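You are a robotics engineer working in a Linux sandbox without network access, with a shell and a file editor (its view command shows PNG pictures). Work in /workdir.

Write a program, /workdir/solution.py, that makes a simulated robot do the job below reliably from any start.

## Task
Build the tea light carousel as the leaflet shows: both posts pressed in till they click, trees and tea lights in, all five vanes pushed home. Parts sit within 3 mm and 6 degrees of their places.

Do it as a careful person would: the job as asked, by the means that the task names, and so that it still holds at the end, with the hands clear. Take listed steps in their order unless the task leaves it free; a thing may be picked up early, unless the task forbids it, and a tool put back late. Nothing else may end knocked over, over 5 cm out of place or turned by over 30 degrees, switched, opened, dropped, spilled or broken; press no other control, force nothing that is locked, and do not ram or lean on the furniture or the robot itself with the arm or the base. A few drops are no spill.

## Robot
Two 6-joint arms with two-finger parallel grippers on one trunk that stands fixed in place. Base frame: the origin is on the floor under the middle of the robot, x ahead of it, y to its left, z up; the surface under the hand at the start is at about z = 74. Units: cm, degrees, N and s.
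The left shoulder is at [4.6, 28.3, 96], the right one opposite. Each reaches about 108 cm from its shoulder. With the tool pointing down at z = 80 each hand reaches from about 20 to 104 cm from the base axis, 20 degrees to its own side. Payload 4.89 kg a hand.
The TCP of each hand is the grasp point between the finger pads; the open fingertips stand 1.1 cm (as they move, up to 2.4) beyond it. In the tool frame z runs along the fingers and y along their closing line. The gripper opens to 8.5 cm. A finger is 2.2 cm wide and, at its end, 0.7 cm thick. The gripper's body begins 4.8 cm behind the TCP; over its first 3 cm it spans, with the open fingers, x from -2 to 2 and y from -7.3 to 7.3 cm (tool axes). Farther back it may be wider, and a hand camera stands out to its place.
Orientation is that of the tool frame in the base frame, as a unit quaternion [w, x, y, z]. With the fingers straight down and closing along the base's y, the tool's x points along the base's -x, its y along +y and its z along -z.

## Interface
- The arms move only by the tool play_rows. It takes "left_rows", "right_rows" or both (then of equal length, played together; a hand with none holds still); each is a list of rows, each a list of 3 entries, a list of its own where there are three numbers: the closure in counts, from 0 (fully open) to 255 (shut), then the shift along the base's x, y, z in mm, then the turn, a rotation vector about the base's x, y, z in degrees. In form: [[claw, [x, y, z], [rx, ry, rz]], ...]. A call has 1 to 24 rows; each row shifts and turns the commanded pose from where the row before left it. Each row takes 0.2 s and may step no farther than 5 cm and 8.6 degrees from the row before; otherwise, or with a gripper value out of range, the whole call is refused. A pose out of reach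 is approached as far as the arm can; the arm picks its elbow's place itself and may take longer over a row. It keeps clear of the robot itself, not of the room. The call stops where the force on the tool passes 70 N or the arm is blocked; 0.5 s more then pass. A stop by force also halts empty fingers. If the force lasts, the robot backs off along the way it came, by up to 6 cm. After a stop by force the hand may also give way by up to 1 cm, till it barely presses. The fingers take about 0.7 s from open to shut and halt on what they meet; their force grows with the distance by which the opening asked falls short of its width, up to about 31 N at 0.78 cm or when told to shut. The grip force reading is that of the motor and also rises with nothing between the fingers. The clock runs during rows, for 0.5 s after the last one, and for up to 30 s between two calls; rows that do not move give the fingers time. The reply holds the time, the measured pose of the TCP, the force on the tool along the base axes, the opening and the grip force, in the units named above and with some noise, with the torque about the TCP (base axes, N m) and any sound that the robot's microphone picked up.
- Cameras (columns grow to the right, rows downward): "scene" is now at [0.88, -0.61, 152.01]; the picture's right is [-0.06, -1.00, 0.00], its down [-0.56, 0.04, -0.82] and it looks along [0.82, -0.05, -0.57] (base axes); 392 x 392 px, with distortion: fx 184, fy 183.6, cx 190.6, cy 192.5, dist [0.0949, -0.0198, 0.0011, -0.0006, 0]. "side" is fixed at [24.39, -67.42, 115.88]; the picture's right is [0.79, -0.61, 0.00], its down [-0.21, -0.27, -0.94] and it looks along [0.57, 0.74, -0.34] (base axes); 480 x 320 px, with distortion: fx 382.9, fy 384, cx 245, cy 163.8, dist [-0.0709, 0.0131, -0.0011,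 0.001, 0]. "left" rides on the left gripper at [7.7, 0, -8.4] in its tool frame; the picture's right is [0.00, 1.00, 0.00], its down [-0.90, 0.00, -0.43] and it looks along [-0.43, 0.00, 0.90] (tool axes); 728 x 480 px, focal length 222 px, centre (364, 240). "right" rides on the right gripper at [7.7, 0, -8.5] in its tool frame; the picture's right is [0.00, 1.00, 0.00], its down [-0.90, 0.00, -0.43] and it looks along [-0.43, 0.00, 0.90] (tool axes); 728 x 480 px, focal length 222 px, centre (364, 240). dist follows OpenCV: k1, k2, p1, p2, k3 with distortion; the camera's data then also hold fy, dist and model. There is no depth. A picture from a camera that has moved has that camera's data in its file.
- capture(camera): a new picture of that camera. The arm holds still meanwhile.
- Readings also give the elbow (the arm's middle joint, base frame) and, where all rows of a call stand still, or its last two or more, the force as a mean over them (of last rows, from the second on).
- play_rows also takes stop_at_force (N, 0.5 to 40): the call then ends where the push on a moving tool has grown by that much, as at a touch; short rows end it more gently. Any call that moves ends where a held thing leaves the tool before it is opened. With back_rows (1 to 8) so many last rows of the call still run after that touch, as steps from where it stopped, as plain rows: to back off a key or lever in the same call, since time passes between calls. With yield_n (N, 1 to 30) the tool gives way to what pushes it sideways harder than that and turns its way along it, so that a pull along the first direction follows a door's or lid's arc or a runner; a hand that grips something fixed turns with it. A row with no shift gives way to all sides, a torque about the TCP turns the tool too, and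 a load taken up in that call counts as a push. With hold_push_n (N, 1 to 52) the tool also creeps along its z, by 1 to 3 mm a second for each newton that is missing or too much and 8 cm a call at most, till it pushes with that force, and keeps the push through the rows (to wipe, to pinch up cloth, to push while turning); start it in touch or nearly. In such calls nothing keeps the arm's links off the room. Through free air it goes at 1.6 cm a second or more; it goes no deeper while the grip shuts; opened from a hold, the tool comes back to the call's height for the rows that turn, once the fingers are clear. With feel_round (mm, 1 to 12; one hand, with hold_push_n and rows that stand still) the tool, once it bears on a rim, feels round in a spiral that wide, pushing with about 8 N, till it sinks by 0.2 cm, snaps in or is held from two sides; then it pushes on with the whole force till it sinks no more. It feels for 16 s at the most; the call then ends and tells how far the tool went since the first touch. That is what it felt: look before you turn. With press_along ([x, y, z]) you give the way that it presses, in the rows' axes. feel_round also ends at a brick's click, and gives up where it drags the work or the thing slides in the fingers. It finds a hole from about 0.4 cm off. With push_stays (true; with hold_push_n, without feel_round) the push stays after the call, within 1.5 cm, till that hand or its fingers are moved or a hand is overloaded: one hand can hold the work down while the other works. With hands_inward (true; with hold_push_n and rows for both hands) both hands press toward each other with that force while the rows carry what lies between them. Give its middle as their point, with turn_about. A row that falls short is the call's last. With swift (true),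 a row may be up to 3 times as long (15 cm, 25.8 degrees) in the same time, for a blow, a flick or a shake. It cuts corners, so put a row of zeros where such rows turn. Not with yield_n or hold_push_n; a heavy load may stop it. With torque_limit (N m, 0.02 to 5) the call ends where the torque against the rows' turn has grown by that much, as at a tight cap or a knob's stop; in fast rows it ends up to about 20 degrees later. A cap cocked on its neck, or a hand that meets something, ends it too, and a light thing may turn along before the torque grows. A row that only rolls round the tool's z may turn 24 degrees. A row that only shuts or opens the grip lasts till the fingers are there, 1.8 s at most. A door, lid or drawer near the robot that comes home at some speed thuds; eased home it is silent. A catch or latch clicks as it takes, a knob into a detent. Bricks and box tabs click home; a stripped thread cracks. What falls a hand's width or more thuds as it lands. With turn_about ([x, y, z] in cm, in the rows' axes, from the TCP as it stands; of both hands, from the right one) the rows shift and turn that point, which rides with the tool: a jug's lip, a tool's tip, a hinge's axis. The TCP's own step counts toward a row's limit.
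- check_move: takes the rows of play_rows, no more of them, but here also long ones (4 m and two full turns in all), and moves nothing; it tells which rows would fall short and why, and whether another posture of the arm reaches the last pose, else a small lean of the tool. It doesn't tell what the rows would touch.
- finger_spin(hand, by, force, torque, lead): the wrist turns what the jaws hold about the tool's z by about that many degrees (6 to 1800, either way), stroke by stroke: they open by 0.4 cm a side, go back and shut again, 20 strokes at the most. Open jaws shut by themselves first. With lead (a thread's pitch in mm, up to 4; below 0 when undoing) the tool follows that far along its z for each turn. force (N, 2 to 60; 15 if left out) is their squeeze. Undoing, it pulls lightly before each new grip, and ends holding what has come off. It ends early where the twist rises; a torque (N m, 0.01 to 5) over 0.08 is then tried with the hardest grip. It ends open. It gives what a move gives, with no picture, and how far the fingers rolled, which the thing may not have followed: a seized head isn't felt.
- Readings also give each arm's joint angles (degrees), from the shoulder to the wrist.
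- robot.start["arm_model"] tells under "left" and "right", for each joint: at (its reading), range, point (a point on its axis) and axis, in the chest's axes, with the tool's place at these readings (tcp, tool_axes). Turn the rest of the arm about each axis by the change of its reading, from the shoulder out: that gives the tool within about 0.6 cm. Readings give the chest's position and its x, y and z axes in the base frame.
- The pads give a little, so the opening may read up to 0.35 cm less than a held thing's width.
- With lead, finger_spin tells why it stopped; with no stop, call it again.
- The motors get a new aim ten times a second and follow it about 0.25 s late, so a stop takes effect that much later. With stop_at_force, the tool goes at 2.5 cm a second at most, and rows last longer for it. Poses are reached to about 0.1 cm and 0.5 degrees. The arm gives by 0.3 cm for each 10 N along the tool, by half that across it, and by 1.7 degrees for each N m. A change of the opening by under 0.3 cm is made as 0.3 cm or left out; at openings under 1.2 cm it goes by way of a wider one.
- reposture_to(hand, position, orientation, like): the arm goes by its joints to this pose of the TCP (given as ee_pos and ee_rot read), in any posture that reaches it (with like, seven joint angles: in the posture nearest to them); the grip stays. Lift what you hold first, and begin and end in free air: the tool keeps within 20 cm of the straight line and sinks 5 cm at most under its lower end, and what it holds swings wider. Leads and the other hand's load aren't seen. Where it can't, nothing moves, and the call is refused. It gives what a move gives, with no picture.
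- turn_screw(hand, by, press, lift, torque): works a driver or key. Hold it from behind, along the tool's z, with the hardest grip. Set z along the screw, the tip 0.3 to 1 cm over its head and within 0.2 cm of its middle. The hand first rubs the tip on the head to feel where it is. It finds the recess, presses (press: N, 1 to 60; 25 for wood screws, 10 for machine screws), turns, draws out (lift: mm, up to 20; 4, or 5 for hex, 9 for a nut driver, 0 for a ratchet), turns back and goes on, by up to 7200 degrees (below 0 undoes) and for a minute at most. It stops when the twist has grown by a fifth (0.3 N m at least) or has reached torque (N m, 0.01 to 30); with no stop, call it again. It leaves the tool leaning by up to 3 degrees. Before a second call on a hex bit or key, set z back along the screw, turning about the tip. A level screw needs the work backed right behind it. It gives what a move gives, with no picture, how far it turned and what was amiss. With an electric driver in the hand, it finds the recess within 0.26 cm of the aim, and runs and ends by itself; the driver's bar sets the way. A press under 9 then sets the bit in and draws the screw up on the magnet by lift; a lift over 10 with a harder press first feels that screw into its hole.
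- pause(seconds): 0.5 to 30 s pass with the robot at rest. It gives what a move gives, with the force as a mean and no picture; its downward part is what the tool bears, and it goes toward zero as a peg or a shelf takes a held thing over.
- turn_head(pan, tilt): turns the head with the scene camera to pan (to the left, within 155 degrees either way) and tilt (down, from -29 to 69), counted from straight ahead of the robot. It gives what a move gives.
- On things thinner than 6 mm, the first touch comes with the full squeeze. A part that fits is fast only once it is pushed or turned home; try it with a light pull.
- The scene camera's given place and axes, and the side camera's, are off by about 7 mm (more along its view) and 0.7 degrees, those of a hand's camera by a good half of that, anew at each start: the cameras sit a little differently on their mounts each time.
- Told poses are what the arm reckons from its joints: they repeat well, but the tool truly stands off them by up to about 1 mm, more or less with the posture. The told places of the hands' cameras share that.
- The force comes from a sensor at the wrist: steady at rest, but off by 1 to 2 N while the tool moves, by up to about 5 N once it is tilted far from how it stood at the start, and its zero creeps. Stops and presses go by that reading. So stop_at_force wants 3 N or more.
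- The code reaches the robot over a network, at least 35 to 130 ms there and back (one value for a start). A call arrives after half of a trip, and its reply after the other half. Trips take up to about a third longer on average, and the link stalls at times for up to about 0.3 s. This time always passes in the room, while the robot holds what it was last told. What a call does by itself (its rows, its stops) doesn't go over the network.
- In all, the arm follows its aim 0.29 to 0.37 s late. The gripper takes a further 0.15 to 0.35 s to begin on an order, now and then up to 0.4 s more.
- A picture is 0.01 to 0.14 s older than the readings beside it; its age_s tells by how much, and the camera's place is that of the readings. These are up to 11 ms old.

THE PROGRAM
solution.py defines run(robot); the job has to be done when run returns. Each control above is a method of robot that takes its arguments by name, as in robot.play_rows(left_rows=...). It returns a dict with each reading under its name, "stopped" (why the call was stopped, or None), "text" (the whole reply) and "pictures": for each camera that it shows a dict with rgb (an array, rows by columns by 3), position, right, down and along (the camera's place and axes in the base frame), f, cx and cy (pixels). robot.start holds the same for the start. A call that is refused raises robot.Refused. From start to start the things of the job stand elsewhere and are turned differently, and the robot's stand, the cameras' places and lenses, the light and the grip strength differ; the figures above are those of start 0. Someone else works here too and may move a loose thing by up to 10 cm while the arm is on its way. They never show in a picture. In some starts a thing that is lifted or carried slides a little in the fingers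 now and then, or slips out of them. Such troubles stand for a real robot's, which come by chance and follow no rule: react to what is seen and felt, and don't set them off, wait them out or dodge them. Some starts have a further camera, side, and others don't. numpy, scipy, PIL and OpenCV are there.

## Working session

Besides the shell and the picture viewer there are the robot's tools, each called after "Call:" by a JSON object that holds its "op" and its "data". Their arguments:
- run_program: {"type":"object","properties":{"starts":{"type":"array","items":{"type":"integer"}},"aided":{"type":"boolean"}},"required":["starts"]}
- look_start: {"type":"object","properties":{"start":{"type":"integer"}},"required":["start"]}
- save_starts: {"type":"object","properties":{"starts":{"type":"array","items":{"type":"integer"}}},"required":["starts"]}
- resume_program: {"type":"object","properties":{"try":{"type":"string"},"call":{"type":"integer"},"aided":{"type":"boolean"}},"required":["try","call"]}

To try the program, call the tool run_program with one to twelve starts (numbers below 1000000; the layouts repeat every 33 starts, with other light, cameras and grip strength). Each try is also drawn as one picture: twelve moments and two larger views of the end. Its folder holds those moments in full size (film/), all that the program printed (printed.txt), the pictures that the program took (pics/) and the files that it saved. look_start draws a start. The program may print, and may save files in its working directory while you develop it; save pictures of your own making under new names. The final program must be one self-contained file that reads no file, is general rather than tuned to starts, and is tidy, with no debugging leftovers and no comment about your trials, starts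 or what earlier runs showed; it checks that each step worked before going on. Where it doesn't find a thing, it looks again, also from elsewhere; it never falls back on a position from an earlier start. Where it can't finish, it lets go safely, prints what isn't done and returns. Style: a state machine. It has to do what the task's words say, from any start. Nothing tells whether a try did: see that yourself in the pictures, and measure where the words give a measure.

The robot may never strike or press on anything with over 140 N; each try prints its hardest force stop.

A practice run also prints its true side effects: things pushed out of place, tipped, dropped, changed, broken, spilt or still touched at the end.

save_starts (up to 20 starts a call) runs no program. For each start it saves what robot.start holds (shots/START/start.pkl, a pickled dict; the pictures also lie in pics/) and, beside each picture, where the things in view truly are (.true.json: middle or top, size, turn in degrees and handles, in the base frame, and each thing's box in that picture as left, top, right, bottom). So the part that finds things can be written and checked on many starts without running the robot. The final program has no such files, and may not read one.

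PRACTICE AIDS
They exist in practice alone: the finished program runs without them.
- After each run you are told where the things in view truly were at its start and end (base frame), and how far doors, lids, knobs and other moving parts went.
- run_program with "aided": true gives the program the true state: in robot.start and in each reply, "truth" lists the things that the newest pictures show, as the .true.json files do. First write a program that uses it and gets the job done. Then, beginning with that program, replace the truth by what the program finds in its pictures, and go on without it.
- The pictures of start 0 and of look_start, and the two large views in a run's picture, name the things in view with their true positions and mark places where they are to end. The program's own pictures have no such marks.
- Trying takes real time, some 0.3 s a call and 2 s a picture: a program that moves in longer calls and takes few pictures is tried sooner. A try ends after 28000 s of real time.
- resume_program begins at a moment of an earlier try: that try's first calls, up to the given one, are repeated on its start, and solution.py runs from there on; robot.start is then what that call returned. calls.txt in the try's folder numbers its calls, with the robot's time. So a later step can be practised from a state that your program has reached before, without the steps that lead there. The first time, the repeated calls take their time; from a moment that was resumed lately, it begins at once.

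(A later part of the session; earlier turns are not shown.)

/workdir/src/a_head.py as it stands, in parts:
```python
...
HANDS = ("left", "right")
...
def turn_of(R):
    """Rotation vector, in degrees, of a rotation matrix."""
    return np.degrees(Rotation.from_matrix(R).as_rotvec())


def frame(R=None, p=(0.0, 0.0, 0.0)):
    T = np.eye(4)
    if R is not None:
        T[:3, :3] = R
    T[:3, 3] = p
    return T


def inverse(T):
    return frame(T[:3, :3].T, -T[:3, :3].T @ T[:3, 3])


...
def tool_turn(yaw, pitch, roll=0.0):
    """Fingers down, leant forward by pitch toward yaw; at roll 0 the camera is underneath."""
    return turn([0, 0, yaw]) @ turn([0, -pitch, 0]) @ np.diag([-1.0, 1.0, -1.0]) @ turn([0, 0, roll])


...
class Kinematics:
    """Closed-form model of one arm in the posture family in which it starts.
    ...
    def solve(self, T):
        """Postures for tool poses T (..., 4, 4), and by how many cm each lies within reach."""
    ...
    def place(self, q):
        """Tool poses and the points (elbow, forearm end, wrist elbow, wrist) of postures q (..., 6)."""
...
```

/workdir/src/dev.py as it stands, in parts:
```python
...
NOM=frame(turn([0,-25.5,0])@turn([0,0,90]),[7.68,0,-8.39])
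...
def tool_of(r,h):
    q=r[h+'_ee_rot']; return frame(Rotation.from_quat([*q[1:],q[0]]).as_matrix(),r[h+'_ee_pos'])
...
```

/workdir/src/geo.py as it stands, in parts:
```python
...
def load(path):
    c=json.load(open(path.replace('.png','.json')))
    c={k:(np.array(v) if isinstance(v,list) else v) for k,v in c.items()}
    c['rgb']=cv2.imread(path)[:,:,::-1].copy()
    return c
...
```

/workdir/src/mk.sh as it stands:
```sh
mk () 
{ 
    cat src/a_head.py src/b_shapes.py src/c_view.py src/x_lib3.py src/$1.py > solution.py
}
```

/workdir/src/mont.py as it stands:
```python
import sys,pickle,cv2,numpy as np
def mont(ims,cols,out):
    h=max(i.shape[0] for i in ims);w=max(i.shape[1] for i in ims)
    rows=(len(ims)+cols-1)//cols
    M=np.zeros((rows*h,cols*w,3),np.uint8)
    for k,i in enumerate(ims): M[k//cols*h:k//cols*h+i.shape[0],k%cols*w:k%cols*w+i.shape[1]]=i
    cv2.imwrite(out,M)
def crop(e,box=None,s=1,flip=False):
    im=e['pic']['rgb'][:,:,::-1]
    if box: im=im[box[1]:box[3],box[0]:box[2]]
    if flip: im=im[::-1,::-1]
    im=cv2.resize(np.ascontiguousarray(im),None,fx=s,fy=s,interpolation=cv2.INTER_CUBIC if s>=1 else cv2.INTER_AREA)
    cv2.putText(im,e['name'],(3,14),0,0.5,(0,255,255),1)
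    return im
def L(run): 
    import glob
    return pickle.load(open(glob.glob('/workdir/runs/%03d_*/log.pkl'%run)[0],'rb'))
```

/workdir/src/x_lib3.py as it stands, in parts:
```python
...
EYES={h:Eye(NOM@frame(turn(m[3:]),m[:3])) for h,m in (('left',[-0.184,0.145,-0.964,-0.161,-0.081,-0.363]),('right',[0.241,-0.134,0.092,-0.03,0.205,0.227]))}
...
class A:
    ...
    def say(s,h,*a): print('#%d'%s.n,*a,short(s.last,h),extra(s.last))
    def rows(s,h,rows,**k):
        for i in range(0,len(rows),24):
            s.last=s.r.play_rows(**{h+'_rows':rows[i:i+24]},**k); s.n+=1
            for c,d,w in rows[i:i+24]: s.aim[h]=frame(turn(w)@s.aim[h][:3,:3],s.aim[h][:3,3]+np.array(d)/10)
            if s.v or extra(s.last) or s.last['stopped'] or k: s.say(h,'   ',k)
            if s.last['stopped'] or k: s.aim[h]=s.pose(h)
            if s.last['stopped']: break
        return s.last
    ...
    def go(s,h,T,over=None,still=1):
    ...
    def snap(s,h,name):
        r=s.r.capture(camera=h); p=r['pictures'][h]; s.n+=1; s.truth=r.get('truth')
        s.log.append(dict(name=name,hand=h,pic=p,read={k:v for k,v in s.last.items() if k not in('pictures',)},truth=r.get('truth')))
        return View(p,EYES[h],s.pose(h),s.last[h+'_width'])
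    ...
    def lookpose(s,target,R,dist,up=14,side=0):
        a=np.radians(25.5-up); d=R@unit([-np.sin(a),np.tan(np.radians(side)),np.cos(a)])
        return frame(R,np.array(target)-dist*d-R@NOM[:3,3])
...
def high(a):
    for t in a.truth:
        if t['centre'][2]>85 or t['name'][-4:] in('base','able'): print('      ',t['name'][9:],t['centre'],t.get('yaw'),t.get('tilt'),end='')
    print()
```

Call:
{"op": "resume_program", "data": {"try": "016_start33", "call": 304, "aided": true}}

```text
start 33: the program ran to its end; ended at 605 s after 103 calls; force stops 0; side effects: carousel vane is still touched; picture: runs/023_start33/film.png
truly, at the start (base frame, cm): carousel turntable middle [73.7, 25.9, 76.5], turned 100.0 degrees; wooden tree middle [78.0, 34.0, 77.5], turned 178.0 degrees; beeswax tea light middle [68.4, -19.0, 75.7], turned -90.0 degrees; wooden tree middle [82.0, 16.9, 77.5], turned 5.0 degrees; beeswax tea light middle [75.2, -38.1, 75.4], turned 61.0 degrees; carousel bridge middle [64.9, -6.7, 75.4], turned -107.0 degrees; carousel spindle middle [90.4, 26.0, 82.4], turned -90.0 degrees; carousel hub middle [79.6, -14.5, 75.9], turned -176.0 degrees; carousel vane middle [89.7, -17.5, 75.7], turned 0.0 degrees; carousel vane middle [89.7, -24.5, 75.7], turned 0.0 degrees; carousel vane middle [89.7, -31.5, 75.7], turned 0.0 degrees; carousel vane middle [78.7, -24.5, 75.7], turned 0.0 degrees; carousel vane middle [78.7, -31.5, 75.7], turned 0.0 degrees; carousel post middle [90.4, 33.0, 81.7], turned -90.0 degrees; carousel post middle [90.4, 19.0, 81.7], turned -90.0 degrees; carousel project board middle [80.4, 0.0, 75.1], turned -90.0 degrees
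truly, at the end (base frame, cm): carousel turntable middle [83.8, 0.0, 78.6], turned 94.0 degrees; wooden tree middle [83.6, 2.9, 80.5], turned 125.0 degrees; beeswax tea light middle [90.6, 0.1, 77.7], turned -20.0 degrees; wooden tree middle [84.0, -2.9, 80.5], turned -47.0 degrees; beeswax tea light middle [76.9, 0.0, 77.7], turned 62.0 degrees; carousel bridge middle [83.8, 0.1, 88.4], turned -90.0 degrees; carousel spindle middle [83.8, 0.1, 86.2], turned -102.0 degrees; carousel hub middle [83.9, 0.3, 93.4], turned -164.0 degrees; carousel vane middle [89.7, -17.5, 75.7], turned 0.0 degrees; carousel vane middle [89.7, -24.5, 75.7], turned 0.0 degrees; carousel vane middle [89.7, -31.5, 75.7], turned 0.0 degrees; carousel vane middle [83.7, -6.9, 93.4], turned -91.0 degrees; carousel vane middle [78.7, -31.5, 75.7], turned 0.0 degrees; carousel post middle [83.7, 7.3, 82.4], turned -101.0 degrees; carousel post middle [83.8, -7.1, 82.4], turned -101.0 degrees; carousel base middle [83.8, 0.1, 76.4], turned -90.0 degrees
oint 6 at its end (1 is at the shoulder); short by 0.5 cm and 2.0 degrees)
#6 gripped r t499.1 p[80.45, -24.35, 77.62] f[0.1, 0.3, 0.7] tq[-0.05, 0.01, 0.0] w3.59 g24.7 stop=None 
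in hand 0.894029367104309 [ 0.03 -0.    0.01] rot [0.8 0.6 0.1] tilt 1.0
   off by [-0.07  0.25  0.01]
(0, 0) sup 0.79 0.72 inhand [ 0.    0.   -0.01] est [ 0.26 -0.04 -0.  ] [0.1 0.2 0.2] end [-0.58  0.02 -0.01] hub moved [0.1 0.2 0. ] 0.0 0 gap 6.3 [0.9, 1.6, -0.1]
(0, 0.06) sup 0.74 0.52 inhand [ 0.   -0.   -0.01] est [ 0.35 -0.03  0.13] [-0.   1.4  0.2] end [-0.51  0.03  0.03] hub moved [0.  0.1 0. ] 0.0 0 gap 6.2 [1.0, 1.7, -0.1]
(0, -0.06) sup 0.77 0.80 inhand [-0.    0.   -0.01] est [ 0.3  -0.04 -0.09] [ 0.3 -0.5  0.1] end [-0.52 -0.05 -0.13] hub moved [0.1 0.4 0. ] -1.0 1 gap 6.7 [1.0, -1.4, 0.2]
(0, 0.12) sup 0.75 0.53 inhand [ 0.    0.   -0.02] est [0.31 0.02 0.12] [-0.   0.4  0.5] end [-0.59 -0.02  0.11] hub moved [-0.1 -0.4  0. ] -1.0 2 gap 5.7 [0.8, 1.7, -0.2]
(0, -0.12) sup 0.76 0.75 inhand [ 0.   -0.   -0.01] est [ 0.27 -0.04 -0.01] [-0.3 -0.5 -0. ] end [-0.67 -0.04  0.01] hub moved [0. 0. 0.] 0.0 0 gap 6.0 [0.7, 1.6, -0.3]
(0, 0.18) sup 0.74 0.52 inhand [ 0.01  0.   -0.02] est [ 0.38 -0.01  0.11] [0.3 1.7 0.7] end [-0.47  0.02  0.15] hub moved [0.2 0.5 0. ] -2.0 2 gap 6.7 [0.9, -2.1, 0.6]
(0, -0.18) sup 0.78 0.82 inhand [ 0.01 -0.   -0.01] est [ 0.39 -0.11 -0.21] [ 0.2 -0.5  0.3] end [-0.37  0.04 -0.16] hub moved [0.1 0.3 0.1] 0.0 1 gap 6.7 [0.9, -1.8, 0.9]
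(0.12, 0) sup 0.76 0.77 inhand [ 0.01  0.   -0.  ] est [0.34 0.03 0.06] [ 0.  -0.   0.5] end [-0.57  0.09  0.01] hub moved [0.1 0.  0. ] 2.0 2 gap 6.1 [1.1, 1.7, -0.3]
(-0.12, 0) sup 0.76 0.78 inhand [ 0.    0.   -0.01] est [ 0.28 -0.06 -0.02] [ 0.1 -0.3 -0.3] end [-0.61 -0.09 -0.02] hub moved [-0.1  0.   0. ] -1.0 0 gap 6.1 [0.6, 1.5, -0.3]
(0.25, 0) sup 0.76 0.70 inhand [ 0.    0.   -0.01] est [0.29 0.25 0.09] [-0.1  0.2 -0.1] end [-0.51  0.26  0.06] hub moved [-0.2  0.4  0. ] 5.0 2 gap 6.6 [1.1, -1.6, 0.9]
(-0.25, 0) sup 0.77 0.81 inhand [-0.    0.   -0.02] est [ 0.28 -0.31 -0.09] [-0.6 -0.8 -0.8] end [-0.52 -0.26 -0.05] hub moved [0.  0.5 0.1] -2.0 1 gap 6.7 [1.2, -1.9, 1.2]
(0, 0.25) sup 0.74 0.54 inhand [ 0.    0.   -0.02] est [0.64 0.06 0.17] [0.5 3.7 2.8] end [-0.19  0.16  0.25] hub moved [0.1 0.5 0.1] -1.0 2 gap 6.7 [1.0, -2.3, 0.9]
(0, -0.25) sup 0.77 0.77 inhand [ 0.   -0.   -0.02] est [ 0.29 -0.04 -0.2 ] [-0.3 -0.2 -0.2] end [-0.44  0.01 -0.16] hub moved [0.1 0.3 0.1] 0.0 1 gap 6.6 [0.7, -2.3, 1.0]
```

```bash
cd /workdir; sed -n '335,356p' runs/020_start33/calls.txt | tr '\n' ';'; cat > src/e7.py <<'EOF'

CLAW={'left':255,'right':255}
def job(a):
    a.say('left'); a.say('right')
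    a.last=a.r.play_rows(left_rows=[[255,[0,2.5,0],Z]]*4+[[255,Z,Z]],right_rows=[[255,[0,-1.5,0],Z]]*4+[[255,Z,Z]])
    a.last=a.r.play_rows(left_rows=[[255,[0,10,10],Z]]*3)
    a.say('right'); a.snap('right','p'); high(a)
    for k in range(6):
        a.rows('right',[[255,[0,-2.5,0],Z],[255,Z,Z],[255,Z,Z]]); a.say('right',k); a.snap('right','p'); high(a)
EOF
. src/mk.sh; mk e7
```

```text
335 521.5 s capture;336 522.8 s play_rows;337 527.2 s play_rows;338 528.4 s play_rows;339 528.4 s capture;340 529.8 s play_rows;341 529.9 s capture;342 531.2 s play_rows;343 531.3 s capture;344 532.7 s play_rows;345 532.8 s capture;346 534.1 s play_rows;347 534.2 s capture;348 535.5 s play_rows;349 535.6 s capture;350 537.0 s play_rows;351 537.1 s capture;352 538.4 s play_rows;353 538.5 s capture;354 539.9 s play_rows;355 540.0 s capture;356 541.3 s play_rows;
```

Call:
{"op": "resume_program", "data": {"try": "020_start33", "call": 353, "aided": true}}

```text
start 33: the program ran to its end; ended at 550 s after 15 calls; force stops 0; side effects: carousel vane is still touched; picture: runs/024_start33/film.png
truly, at the start (base frame, cm): carousel turntable middle [73.7, 25.9, 76.5], turned 100.0 degrees; wooden tree middle [78.0, 34.0, 77.5], turned 178.0 degrees; beeswax tea light middle [68.4, -19.0, 75.7], turned -90.0 degrees; wooden tree middle [82.0, 16.9, 77.5], turned 5.0 degrees; beeswax tea light middle [75.2, -38.1, 75.4], turned 61.0 degrees; carousel bridge middle [64.9, -6.7, 75.4], turned -107.0 degrees; carousel spindle middle [90.4, 26.0, 82.4], turned -90.0 degrees; carousel hub middle [79.6, -14.5, 75.9], turned -176.0 degrees; carousel vane middle [89.7, -17.5, 75.7], turned 0.0 degrees; carousel vane middle [89.7, -24.5, 75.7], turned 0.0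 degrees; carousel vane middle [89.7, -31.5, 75.7], turned 0.0 degrees; carousel vane middle [78.7, -24.5, 75.7], turned 0.0 degrees; carousel vane middle [78.7, -31.5, 75.7], turned 0.0 degrees; carousel post middle [90.4, 33.0, 81.7], turned -90.0 degrees; carousel post middle [90.4, 19.0, 81.7], turned -90.0 degrees; carousel project board middle [80.4, 0.0, 75.1], turned -90.0 degrees
truly, at the end (base frame, cm): carousel turntable middle [83.7, 0.0, 78.6], turned 93.0 degrees; wooden tree middle [83.6, 2.8, 80.5], turned 124.0 degrees; beeswax tea light middle [90.5, -0.1, 77.7], turned -21.0 degrees; wooden tree middle [83.9, -2.9, 80.5], turned -48.0 degrees; beeswax tea light middle [76.8, 0.0, 77.7], turned 62.0 degrees; carousel bridge middle [83.7, 0.0, 88.4], turned -90.0 degrees; carousel spindle middle [83.7, 0.0, 86.2], turned -106.0 degrees; carousel hub middle [83.7, 0.0, 93.4], turned -163.0 degrees; carousel vane middle [89.7, -17.5, 75.7], turned 0.0 degrees; carousel vane middle [89.7, -24.5, 75.7], turned 0.0 degrees; carousel vane middle [89.7, -31.5, 75.7], turned 0.0 degrees; carousel vane middle [83.6, -6.5, 93.4], turned -90.0 degrees; carousel vane middle [78.7, -31.5, 75.7], turned 0.0 degrees; carousel post middle [83.7, 7.2, 82.4], turned -102.0 degrees; carousel post middle [83.7, -7.2, 82.4], turned -102.0 degrees; carousel base middle [83.7, 0.0, 76.4], turned -90.0 degrees
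q[0.44, 0.19, 0.01] w0.00 g15.0 stop=None taken
#0 r t538.5 p[82.88, -7.15, 95.0] f[1.4, -19.6, 0.3] tq[-0.5, 0.1, -0.27] w3.59 g24.4 stop=None taken
#0 r t541.6 p[82.79, -6.94, 94.99] f[0.6, 0.2, -0.4] tq[-0.24, 0.11, -0.1] w3.59 g24.2 stop=None 
       turntable [83.7, 0.0, 78.6] 93.0 0       bridge [83.8, 0.1, 88.4] -90.0 0       spindle [83.7, 0.1, 86.2] -106.0 2       hub [83.7, 0.4, 93.4] -163.0 1       vane [83.7, -5.0, 93.4] -90.0 31       base [83.7, 0.0, 76.4] -90.0 0
#2 0 r t543.1 p[82.78, -7.16, 94.95] f[1.0, 1.8, -0.3] tq[-0.24, 0.14, -0.09] w3.59 g24.4 stop=None 
       turntable [83.7, 0.0, 78.6] 93.0 0       bridge [83.7, 0.0, 88.4] -90.0 0       spindle [83.7, 0.0, 86.2] -106.0 1       hub [83.7, 0.1, 93.4] -163.0 1       vane [83.7, -5.2, 93.4] -90.0 31       base [83.7, 0.0, 76.4] -90.0 0
#4 1 r t544.5 p[82.77, -7.44, 94.95] f[0.9, 2.1, -0.5] tq[-0.28, 0.11, -0.13] w3.59 g25.0 stop=None 
       turntable [83.7, 0.0, 78.6] 93.0 0       bridge [83.7, 0.0, 88.4] -90.0 0       spindle [83.7, 0.0, 86.2] -106.0 0       hub [83.7, 0.0, 93.4] -163.0 0       vane [83.7, -5.5, 93.4] -90.0 31       base [83.7, 0.0, 76.4] -90.0 0
#6 2 r t546.0 p[82.78, -7.66, 94.95] f[0.6, 2.1, -0.4] tq[-0.25, 0.1, -0.12] w3.59 g24.8 stop=None 
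       turntable [83.7, 0.0, 78.6] 93.0 0       bridge [83.7, 0.0, 88.4] -90.0 0       spindle [83.7, 0.0, 86.2] -106.0 0       hub [83.7, 0.0, 93.4] -163.0 0       vane [83.7, -5.7, 93.4] -90.0 31       base [83.7, 0.0, 76.4] -90.0 0
#8 3 r t547.4 p[82.74, -7.86, 94.93] f[0.8, 1.8, -0.4] tq[-0.23, 0.11, -0.13] w3.59 g24.6 stop=None 
       turntable [83.7, 0.0, 78.6] 93.0 0       bridge [83.7, 0.0, 88.4] -90.0 0       spindle [83.7, 0.0, 86.2] -106.0 0       hub [83.7, 0.0, 93.4] -163.0 0       vane [83.6, -5.9, 93.4] -90.0 31       base [83.7, 0.0, 76.4] -90.0 0
#10 4 r t548.9 p[82.72, -8.18, 94.93] f[1.1, 2.2, -0.4] tq[-0.27, 0.15, -0.12] w3.59 g24.5 stop=None 
       turntable [83.7, 0.0, 78.6] 93.0 0       bridge [83.7, 0.0, 88.4] -90.0 0       spindle [83.7, 0.0, 86.2] -106.0 0       hub [83.7, 0.0, 93.4] -163.0 0       vane [83.6, -6.3, 93.4] -90.0 31       base [83.7, 0.0, 76.4] -90.0 0
#12 5 r t550.4 p[82.73, -8.37, 94.94] f[1.0, 2.2, -0.3] tq[-0.29, 0.14, -0.14] w3.59 g24.5 stop=None 
       turntable [83.7, 0.0, 78.6] 93.0 0       bridge [83.7, 0.0, 88.4] -90.0 0       spindle [83.7, 0.0, 86.2] -106.0 0       hub [83.7, 0.0, 93.4] -163.0 0       vane [83.6, -6.5, 93.4] -90.0 31       base [83.7, 0.0, 76.4] -90.0 0
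```

```bash
cd /workdir; sed -n '/^def job/,$p' runs/014_start33/solution.py; cat runs/012_start0/printed.txt | cut -c1-700; cat > /tmp/a.py <<'EOF'
import sys,pickle; sys.path.insert(0,'/workdir/src')
from mont import *
s=pickle.load(open('/workdir/shots/0/start.pkl','rb'))
print(s.keys()); print(s['arm_model']['right']['range'],s['arm_model']['right']['at']); print({k:v for k,v in s['pictures']['scene'].items() if k!='rgb'})
for e in L(14):
    if e['name']=='post0_pressed': print(e['read'].keys())
EOF
python3 /tmp/a.py; grep -h -i "snap\|left the tool" runs/0*/printed.txt | cut -c1-420 | head -5
```

```text
def job(a):
    loadcal('/workdir/runs/013_start33/cal.pkl'); h='left'
    B=a.locate(h,'base',shifted(BASE[h],[-0.2,0,0]),[(-28,35,0,19),(-60,30,0,19)],'base',leeway((0.3,0.3,0.01),0.01,2),over=92)
    for i,(y,sg) in enumerate(((19,-1),(33,1))):
        P=a.locate(h,'post',frame(None,[90.4,y,75.0]),[(-12,55,0,18),(-40,50,0,18)],'post%d'%i,leeway(0.5,3,0.1),over=96)
        H=pick(a,h,'post',P,-12,45,0,(10,7)[i],1.38,'post%d'%i,over=93,lift=2.5,behind=0)
        goal=goal_for(H,B@frame(None,[0,sg*POST_SPAN,-POST_PEG]),-25)
        put(a,h,'post',H,goal,POST_PEG,'post%d'%i,over=(97,94)[i],release=False)
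        for k in range(8):
            a.rows(h,[[255,[0,0,-2],Z],[255,Z,Z],[255,Z,Z]]); a.say(h,'press',k)
            if 'click' in a.last['text']: break
        a.snap(h,'post%d_pressed'%i); a.tr('post'); a.tr('base')
        a.aim[h]=a.pose(h)
        a.rel(h,[0,0,max(0,a.last[h+'_force'][2])*0.025]); a.say(h,'eased')
        a.grip(h,claw_for(3)); a.snap(h,'post%d_open'%i); a.tr('post')
        a.rel(h,-a.aim[h][:3,2]*6)
 . . . . . . . . . [9 low 0.15 d[-0.7 -0.7 -4. ] tilt 0 w2.99 stopped in row 10  t0 136] . . . .
dict_keys(['stopped', 'text', 'time', 'left_ee_pos', 'left_ee_rot', 'left_force', 'left_torque', 'left_width', 'left_grip_force', 'left_joint angles', 'left_elbow', 'right_ee_pos', 'right_ee_rot', 'right_force', 'right_torque', 'right_width', 'right_grip_force', 'right_joint angles', 'right_elbow', 'chest position', 'chest axes', 'head pan, tilt', 'pictures', 'arm_model'])
[[-170.0, 170.0], [-95.0, 112.0], [0.0, 0.0], [2.0, 164.0], [-66.0, 273.0], [-170.0, 170.0], [-175.0, 175.0]] [0.72, 12.3, 0.0, 89.18, 101.42, 89.97, 0.73]
{'position': array([  0.88,  -0.61, 152.01]), 'right': array([-0.0635, -0.998 ,  0.    ]), 'down': array([-0.5648,  0.0359, -0.8245]), 'along': array([ 0.8228, -0.0524, -0.5659]), 'f': 184.0, 'cx': 190.6, 'cy': 192.5, 'fy': 183.6, 'dist': array([ 0.0949, -0.0198,  0.0011, -0.0006,  0.    ]), 'model': 'radial', 'age_s': 0.114}
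dict_keys(['stopped', 'text', 'time', 'left_ee_pos', 'left_ee_rot', 'left_force', 'left_mean force', 'left_torque', 'left_width', 'left_grip_force', 'left_joint angles', 'left_elbow', 'right_ee_pos', 'right_ee_rot', 'right_force', 'right_mean force', 'right_torque', 'right_width', 'right_grip_force', 'right_joint angles', 'right_elbow', "left joints allow a turn about the tool's z of", 'chest position', 'chest axes', 'head pan, tilt', 'truth'])
#12     {} l t22.4 p[73.16, 27.37, 82.29] f[-1.2, 1.1, 1.0] tq[-0.08, -0.09, -0.05] w0.00 g25.0 stop=stopped in row 5 (left hand): the held thing left the tool; the commanded pose is now the measured one stopped in row 5 (left hand): the held thing left the tool; the commanded pose is now the measured one
#12 lifted l t22.4 p[73.16, 27.37, 82.29] f[-1.2, 1.1, 1.0] tq[-0.08, -0.09, -0.05] w0.00 g25.0 stop=stopped in row 5 (left hand): the held thing left the tool; the commanded pose is now the measured one stopped in row 5 (left hand): the held thing left the tool; the commanded pose is now the measured one
#49     {} r t135.5 p[67.89, -18.85, 81.65] f[-0.5, -0.2, 0.2] tq[0.01, -0.04, 0.02] w0.00 g23.4 stop=stopped in row 5 (right hand): the held thing left the tool; the commanded pose is now the measured one stopped in row 5 (right hand): the held thing left the tool; the commanded pose is now the measured one
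#49 lifted r t135.5 p[67.89, -18.85, 81.65] f[-0.5, -0.2, 0.2] tq[0.01, -0.04, 0.02] w0.00 g23.4 stop=stopped in row 5 (right hand): the held thing left the tool; the commanded pose is now the measured one stopped in row 5 (right hand): the held thing left the tool; the commanded pose is now the measured one
#25     {} l t242.9 p[82.86, -6.84, 88.11] f[0.0, 0.0, 15.3] tq[0.18, -0.04, 0.15] w1.44 g24.7 stop=None heard: snap
```

```bash
cd /workdir; cat > /tmp/a.py <<'EOF'
exec(open('/workdir/src/dev.py').read())
import json
ims=[]
for n in range(32):
    s=pickle.load(open('/workdir/shots/%d/start.pkl'%n,'rb')); p=s['pictures']['scene']
    tr=json.load(open('/workdir/shots/%d/pics/000_scene.true.json'%n))['things']; b=[t for t in tr if 'board' in t['name']][0]
    rgb=cv2.GaussianBlur(p['rgb'].astype(np.float32),(0,0),0.6)
    lg=np.log(rgb+6); blue=(lg[...,2]-lg[...,0]>0.3)&(lg[...,2]-lg[...,1]>0.08)
    lab,k=ndimage.label(ndimage.binary_closing(blue,iterations=2)); best=[]
    K=np.array([[p['f'],0,p['cx']],[0,p['fy'],p['cy']],[0,0,1]])
    for i in range(1,k+1):
        r,c=np.nonzero((lab==i)&blue)
        if len(r)<100: continue
        u=cv2.undistortPoints(np.stack([c,r],1)[:,None]+0.5,K,p['dist'])[:,0]
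        ray=u[:,:1]*p['right']+u[:,1:]*p['down']+p['along']; pts=p['position']+ray*((74.9-p['position'][2])/np.minimum(ray[:,2:],-1e-3))
        R=cv2.minAreaRect(pts[:,:2].astype(np.float32)); best.append((abs(max(R[1])-72)+abs(min(R[1])-32),R,np.median(rgb[r,c],0)))
    best.sort(key=lambda x:x[0]); R=best[0][1]
    print(n,(np.array(R[0])-b['centre'][:2]).round(1),np.round(R[1],1),round(R[2],1),best[0][2].round(),[round(x[0]) for x in best],s['head pan, tilt'],s['left_ee_pos'],s['right_ee_pos'])
EOF
python3 /tmp/a.py
```

```text
0 [ 1.8 -1.1] [32.4 72.7] 0.3 [ 94. 124. 162.] [1, 43, 61, 95] [-3.6, 34.5] [56.5, 23.35, 104.08] [63.27, -27.87, 105.49]Traceback (most recent call last):
  File "/tmp/a.py", line 6, in <module>
    tr=json.load(open('/workdir/shots/%d/pics/000_scene.true.json'%n))['things']; b=[t for t in tr if 'board' in t['name']][0]
                                                                                    ~~~~~~~~~~~~~~~~~~~~~~~~~~~~~~~~~~~~~~~^^^
IndexError: list index out of range
```

```bash
cd /workdir; python3 - <<'EOF'
s=open('/tmp/a.py').read()
s=s.replace("tr=json.load(open('/workdir/shots/%d/pics/000_scene.true.json'%n))['things']; b=[t for t in tr if 'board' in t['name']][0]",
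"tr=[t for f in glob.glob('/workdir/shots/%d/pics/*.true.json'%n) for t in json.load(open(f))['things']]; b=([t for t in tr if 'board' in t['name']]+[{'centre':[0,0]}])[0]")
open('/tmp/a.py','w').write(s)
EOF
python3 /tmp/a.py
```

```text
0 [ 1.8 -1.1] [32.4 72.7] 0.3 [ 94. 124. 162.] [1, 43, 61, 95] [-3.6, 34.5] [56.5, 23.35, 104.08] [63.27, -27.87, 105.49]
1 [79.6 -0.2] [70.2 30.4] 89.7 [110. 141. 185.] [3, 13, 93, 93, 29607] [-0.6, 33.2] [52.52, 28.25, 104.33] [67.09, -31.48, 104.43]
2 [80.8 -0.7] [72.1 31.2] 89.9 [ 90. 114. 147.] [1, 57, 82, 84, 101] [-8.1, 51.4] [64.84, 36.46, 108.41] [63.49, -29.92, 105.18]
3 [85.1 -3.3] [32.  72.9] 1.1 [ 99. 132. 174.] [1, 20, 36, 51, 60, 17822] [2.2, 33.9] [53.65, 16.18, 101.5] [67.88, -30.04, 106.95]
4 [-0.6  0.5] [70.3 30.4] 90.0 [ 92. 120. 157.] [3, 28, 37, 49, 60, 69, 80, 86, 91, 95] [-2.8, 44.0] [67.96, 19.0, 99.97] [37.83, -62.87, 101.91]
5 [-1.7  0.8] [31.5 72. ] 0.5 [ 95. 126. 165.] [1, 39, 48, 57, 64, 68, 85, 91, 93, 96] [-4.7, 40.0] [70.37, 27.02, 100.94] [62.82, -30.89, 100.63]
6 [83.8 -5.3] [30.2 70.5] 0.1 [ 86. 107. 142.] [3, 21, 27, 44, 66, 80, 81, 84, 94] [0.5, 50.1] [62.49, 19.01, 106.23] [56.37, -32.15, 108.14]
7 [ 0.4 18. ] [33.9 29.1] 89.6 [ 97. 119. 145.] [41, 47, 88, 89] [-6.2, 41.9] [57.61, 29.94, 103.74] [64.0, -22.69, 100.74]
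8 [-1.3 -0.9] [71.1 30.2] 89.7 [ 90. 115. 148.] [3, 36, 73, 86, 90] [-6.5, 42.3] [60.69, 23.64, 107.01] [53.03, -18.17, 101.74]
9 [78.9 -0.8] [30.4 70.6] 0.5 [103. 131. 166.] [3, 28, 84, 85] [-5.6, 53.0] [68.53, 36.4, 101.46] [65.32, -31.32, 104.53]
10 [84.3 -9.3] [71.1 30.3] 88.9 [ 82. 105. 133.] [3, 31, 52, 69, 91, 16131] [-4.0, 35.0] [57.38, 14.96, 100.7] [56.02, -28.73, 107.69]
11 [-3.5 -1. ] [71.9 30.3] 89.1 [ 88. 117. 154.] [2, 47, 49, 67, 76, 90, 91] [4.3, 35.0] [63.47, 40.59, 105.36] [59.93, -18.97, 99.14]
12 [3.3 0.9] [73.5 33.1] 89.4 [ 86. 113. 149.] [3, 23, 35, 44, 44, 82, 91] [-2.6, 41.5] [69.3, 33.14, 101.88] [57.22, -16.95, 109.75]
13 [80.7  1.8] [31.5 71.9] 0.8 [ 77. 102. 138.] [1, 16, 33, 40, 40, 52, 76, 78, 81, 86, 88] [-0.1, 49.7] [58.8, 30.31, 107.04] [65.31, -25.77, 102.73]
14 [0.7 0.7] [71.9 31.6] 89.6 [ 83. 108. 144.] [0, 22, 42, 54, 58, 69, 89, 91, 23694] [-3.6, 35.7] [56.82, 21.49, 100.22] [52.73, -18.91, 99.89]
15 [85.1 -4.4] [30.8 71.4] 0.8 [ 88. 110. 148.] [2, 65, 66, 17689] [-4.3, 30.5] [59.12, 21.59, 102.19] [50.4, -24.46, 105.24]
16 [80.6 -0.3] [71.8 30.6] 89.8 [101. 127. 158.] [2, 22] [0.6, 36.0] [57.59, 25.68, 101.68] [64.49, -23.64, 103.88]
17 [-0.3  0.1] [71.7 31.5] 90.0 [ 82. 107. 142.] [1, 22, 40, 56, 80, 83, 86] [2.6, 45.7] [69.34, 32.04, 103.73] [60.52, -29.47, 102.06]
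18 [80.4 10.1] [32.  71.4] 0.9 [ 88. 119. 160.] [1, 8, 17, 24, 28, 79, 89, 92] [5.4, 41.2] [48.68, 27.66, 108.85] [60.14, -14.54, 109.11]
19 [80.8  4.8] [71.5 31.5] 89.9 [ 79. 103. 139.] [1, 23, 46, 80, 81, 88, 95] [5.9, 43.1] [68.37, 40.5, 105.4] [54.76, -11.95, 107.17]
20 [79.9 -0.1] [71.4 31.2] 89.4 [ 75. 101. 139.] [1, 33, 35, 43, 47] [0.7, 35.7] [51.75, 21.57, 106.55] [49.92, -25.36, 109.76]
21 [83.1  6. ] [32. 73.] 0.2 [ 98. 128. 167.] [1, 27, 43, 49, 53, 82, 82] [0.8, 49.8] [53.97, 33.71, 104.28] [62.48, -22.22, 105.4]
22 [82.   2.1] [72.5 31.9] 89.8 [ 90. 115. 150.] [1, 17, 27, 91, 94, 7372] [-6.0, 33.3] [51.19, 22.94, 109.44] [68.78, -26.31, 100.58]
23 [-0.7  0.5] [31.2 71.7] 0.0 [ 89. 116. 157.] [1, 20, 30, 34, 83, 87] [-2.3, 45.2] [65.18, 33.63, 101.37] [52.75, -19.0, 107.53]
24 [0.8 0.1] [30.8 71.3] 0.1 [ 98. 124. 164.] [2, 44, 48, 62, 62, 87, 88] [3.7, 38.3] [66.59, 22.58, 100.79] [56.93, -25.76, 104.98]
25 [81.3  0.9] [30.  70.8] 0.5 [ 86. 107. 138.] [3, 27, 91, 94, 95] [0.5, 38.3] [55.43, 26.87, 108.39] [72.29, -34.07, 99.21]
26 [78.9 -0.2] [30.4 70.2] 0.3 [ 93. 122. 159.] [3, 37, 43, 45, 83, 92] [-8.7, 38.6] [52.63, 19.29, 105.23] [62.98, -24.64, 108.58]
27 [80.1  5.4] [73.  32.1] 89.7 [ 76. 105. 143.] [1, 36, 40, 41, 77, 86, 88, 93, 95, 97, 149] [4.7, 45.1] [60.29, 29.9, 107.81] [53.54, -16.6, 102.54]
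28 [1.1 0.3] [71.8 31.1] 88.8 [ 94. 121. 160.] [1, 47, 69, 79, 83, 88] [-4.3, 46.0] [58.15, 25.3, 100.78] [65.83, -32.67, 102.29]
29 [80.7  1.9] [71.8 30.7] 89.0 [ 90. 116. 153.] [2, 27, 51, 78, 78, 81] [-1.1, 52.3] [52.23, 20.33, 106.31] [51.72, -21.58, 105.53]
30 [80.5 -1.6] [71.8 32.2] 89.6 [ 79. 105. 143.] [0, 21, 38, 39, 43, 54, 56, 82, 86] [1.2, 41.9] [65.31, 35.11, 108.01] [67.04, -25.67, 99.28]
31 [-1.8  0.4] [70.6 30.5] 89.7 [ 92. 118. 157.] [3, 22, 67, 87, 97, 32584] [3.1, 32.8] [61.41, 20.99, 109.1] [54.21, -24.92, 103.36]
```

```bash
cd /workdir; cat > /tmp/a.py <<'EOF'
exec(open('/workdir/src/dev.py').read())
def cam(p): return frame(np.column_stack([p['right'],p['down'],p['along']]),p['position'])
for n in range(0,32,3):
    s=pickle.load(open('/workdir/shots/%d/start.pkl'%n,'rb')); out=[]
    for h in HANDS:
        T=tool_of(s,h); D=inverse(NOM)@inverse(T)@cam(s['pictures'][h]); k=Kinematics(s,h); q,m=k.solve(T)
        out+=[D[:3,3].round(2),turn_of(D[:3,:3]).round(1),s['pictures'][h]['f'],(k.place(q)[1][0]-s[h+'_elbow']).round(1)]
    print(n,*out)
for r in (22,23):
    E=[]
    for e in L(r):
        D=inverse(NOM)@inverse(tool_of(e['read'],e['hand']))@cam(e['pic']); E.append([*D[:3,3],*turn_of(D[:3,:3])])
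    print(np.mean(E,0).round(3),np.std(E,0).round(3))
s=pickle.load(open('/workdir/shots/4/start.pkl','rb')); print(s['right_ee_rot'],s['right_joint angles'])
EOF
python3 /tmp/a.py
```

```text
0 [-0.04 -0.04  0.  ] [-0.1 -0.  -0. ] 222.5 [ 0.1  0.7 -0. ] [ 0.05 -0.04 -0.02] [-0.1  0.1  0. ] 222.5 [ 0.1 -0.7  0. ]
3 [0.03 0.04 0.05] [ 0. -0. -0.] 222.5 [ 0.2  0.7 -0. ] [-0.08 -0.03 -0.  ] [ 0.  -0.1 -0. ] 222.5 [-0.  -0.7  0. ]
6 [0.05 0.04 0.04] [0.  0.1 0. ] 222.5 [ 0.1  0.7 -0. ] [-0.04 -0.02  0.  ] [0.1 0.  0. ] 222.5 [-0.1 -0.7 -0. ]
9 [ 0.01  0.04 -0.01] [ 0.1 -0.1 -0.1] 222.5 [-0.   0.7 -0. ] [-0.01 -0.03 -0.04] [-0.  -0.1 -0. ] 222.5 [-0.  -0.7 -0. ]
12 [ 0.04 -0.06  0.01] [-0.  -0.1 -0. ] 222.5 [-0.1  0.8  0. ] [0.03 0.04 0.01] [-0.1 -0.  -0. ] 222.5 [ 0.2 -0.7 -0. ]
15 [0.   0.06 0.06] [-0.1  0.1  0.1] 222.5 [ 0.1  0.7 -0. ] [-0.06 -0.05  0.03] [-0.1  0.1  0.1] 222.5 [ 0.1 -0.7  0. ]
18 [0.02 0.04 0.04] [ 0.1 -0.1 -0. ] 222.5 [-0.   0.7 -0. ] [-0.04 -0.05 -0.02] [ 0.1 -0.   0. ] 222.5 [ 0.2 -0.7 -0. ]
21 [0.04 0.   0.  ] [0.1 0.  0. ] 222.5 [-0.1  0.7  0. ] [-0.06  0.02  0.03] [ 0.1  0.1 -0. ] 222.5 [ 0.1 -0.7  0. ]
24 [0.06 0.01 0.07] [-0.1 -0.   0. ] 222.5 [0.1 0.7 0. ] [-0.05  0.04  0.  ] [-0.  -0.   0.1] 222.5 [-0.  -0.7  0. ]
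27 [-0.03  0.02  0.  ] [0.1 0.  0.1] 222.5 [ 0.   0.8 -0. ] [ 0.   -0.04 -0.02] [0.1 0.  0.1] 222.5 [ 0.2 -0.7  0. ]
30 [-0.04  0.03  0.01] [ 0.1 -0.  -0. ] 222.5 [-0.1  0.8 -0. ] [ 0.01 -0.06 -0.05] [ 0.1 -0.  -0. ] 222.5 [ 0.  -0.7  0. ]
[-0.006 -0.013 -0.008 -0.003  0.007  0.017] [0.043 0.028 0.028 0.056 0.056 0.04 ]
[-0.005 -0.018  0.006 -0.011 -0.038  0.014] [0.016 0.019 0.015 0.051 0.037 0.035]
[0.0, 0.0, 1.0, 0.0] [-53.9, -16.5, 0.0, 122.2, 105.7, 90.0, -53.9]
```

```bash
cd /workdir; cat > src/e8.py <<'EOF'

CLAW={'left':0,'right':0}
def job(a):
    for h,sg in (('left',1),('right',-1)): a.go(h,frame(tool_turn(0,10),[52,40*sg,104]),still=0)
    r=a.r.capture(camera='scene'); a.log.append(dict(name='scene',pic=r['pictures']['scene'],truth=r['truth']))
    tr=r['truth']+a.r.start['truth']
    posts=[t['centre'] for t in tr if 'post' in t['name']]; dx=posts[0][0]-90.4; dy=max(p[1] for p in posts)-33
    dx=5*round(dx/5); dy=5*round(dy/5); c=np.array([80.4+dx,dy,74.9]); print(c)
    for h,sg in (('left',1),('right',-1)):
        EYES[h].mount=NOM.copy()
        for i,(x,y) in enumerate([(-15,37),(0,33),(0,17),(-15,21),(-15,5),(0,3)]):
            R=tool_turn(-10*sg,15); a.go(h,frame(R,c+[x,y*sg,30]-R@NOM[:3,3]),still=2); a.snap(h,'s%s%d'%(h[0],i))
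        C=c+[3.5,0,2.1]
        for i,(yaw,pitch,roll,dist,up) in enumerate([(0,10,0,20,20),(20,45,0,16,14),(-20,35,0,17,18),(25,25,70,19,18),(25,35,150,19,14)]):
            a.go(h,a.lookpose(C,tool_turn(-sg*yaw,pitch,-sg*roll),dist,up),over=92 if h=='left' else 88,still=2); a.snap(h,'cal%s%d'%(h[0],i))
        a.go(h,frame(tool_turn(0,10),[52,40*sg,104]),over=96,still=0)
EOF
. src/mk.sh; mk e8; cat > /tmp/a.py <<'EOF'
import json,glob
for n in range(32):
    tr={}
    for f in glob.glob('/workdir/shots/%d/pics/*.true.json'%n):
        for t in json.load(open(f))['things']: tr[(t['name'],tuple(t['centre']))]=t
    ps=[t['centre'] for t in tr.values() if 'post' in t['name']]
    odd=['%s(%.0f,%.0f,%.1f)t%s'%(t['name'].split()[-1],*t['centre'],t.get('tilt')) for t in tr.values() if t.get('tilt',0)>3 or t.get('foot_top_z',[75])[0]<74.5 and 'board' not in t['name']]
    print(n,len(ps),max(p[1] for p in ps)-33 if ps else None,ps[0][0]-90.4 if ps else None,*odd)
EOF
python3 /tmp/a.py | sed 's/\.0000000000[0-9]*//g'
```

```text
0 2 0.0 0.0 turntable(74,26,76.5)t13 light(75,-38,75.4)t19
1 2 0.0 0.0 tree(86,44,74.9)t99 light(74,-38,75.5)t24 bridge(63,7,75.2)t18
2 2 0.0 0.0 turntable(81,15,76.5)t13
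3 2 -5.0 5.0 tree(90,36,74.9)t99 light(86,-42,75.6)t30
4 2 -5.0 0.0 light(93,-44,74.8)t0
5 2 -10.0 0.0 turntable(80,6,76.5)t13 light(80,-49,75.2)t15
6 2 -5.0 5.0 turntable(83,16,76.7)t5 tree(80,23,75.8)t99 light(88,-44,75.3)t16 bridge(68,12,75.2)t22
7 2 10.0 0.0 turntable(80,27,76.5)t5 light(62,10,75.4)t19
8 2 0.0 0.0
9 2 0.0 0.0 turntable(77,18,76.7)t6 light(63,-25,75.4)t23 light(91,-38,75.4)t19
10 2 -10.0 5.0
11 2 5.0 0.0 light(84,-34,74.8)t0
12 2 0.0 0.0 turntable(80,16,76.5)t13
13 2 0.0 0.0 turntable(73,26,76.5)t13
14 2 0.0 0.0 light(85,-40,74.8)t0
15 2 -5.0 5.0 turntable(86,11,76.5)t13 light(78,-43,75.3)t18
16 2 0.0 0.0
17 2 0.0 0.0 bridge(62,-1,75.1)t18
18 2 10.0 0.0 tree(78,53,74.9)t99 light(80,-29,74.8)t0
19 2 5.0 0.0 light(62,-2,75.3)t19
20 2 0.0 0.0 tree(82,20,75.8)t99
21 2 5.0 0.0 tree(84,43,76.6)t0 light(62,3,75.4)t22
22 2 0.0 0.0 bridge(63,15,75.4)t19 hub(100,-34,75.0)t0
23 2 10.0 5.0 tree(86,52,74.9)t99 light(92,-28,75.5)t29
24 2 -5.0 5.0 tree(92,23,76.3)t80 light(83,-43,75.4)t20
25 2 0.0 0.0 tree(76,42,74.9)t99
26 2 0.0 0.0
27 2 5.0 0.0 turntable(74,28,76.5)t13 light(63,-3,75.5)t25
28 2 0.0 0.0 tree(81,38,76.6)t0 light(76,-39,74.8)t0
29 2 0.0 0.0 tree(75,39,74.9)t99 light(62,-18,75.4)t20 bridge(63,7,75.2)t18
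30 2 0.0 0.0 light(74,-38,75.5)t24
31 2 0.0 0.0
```

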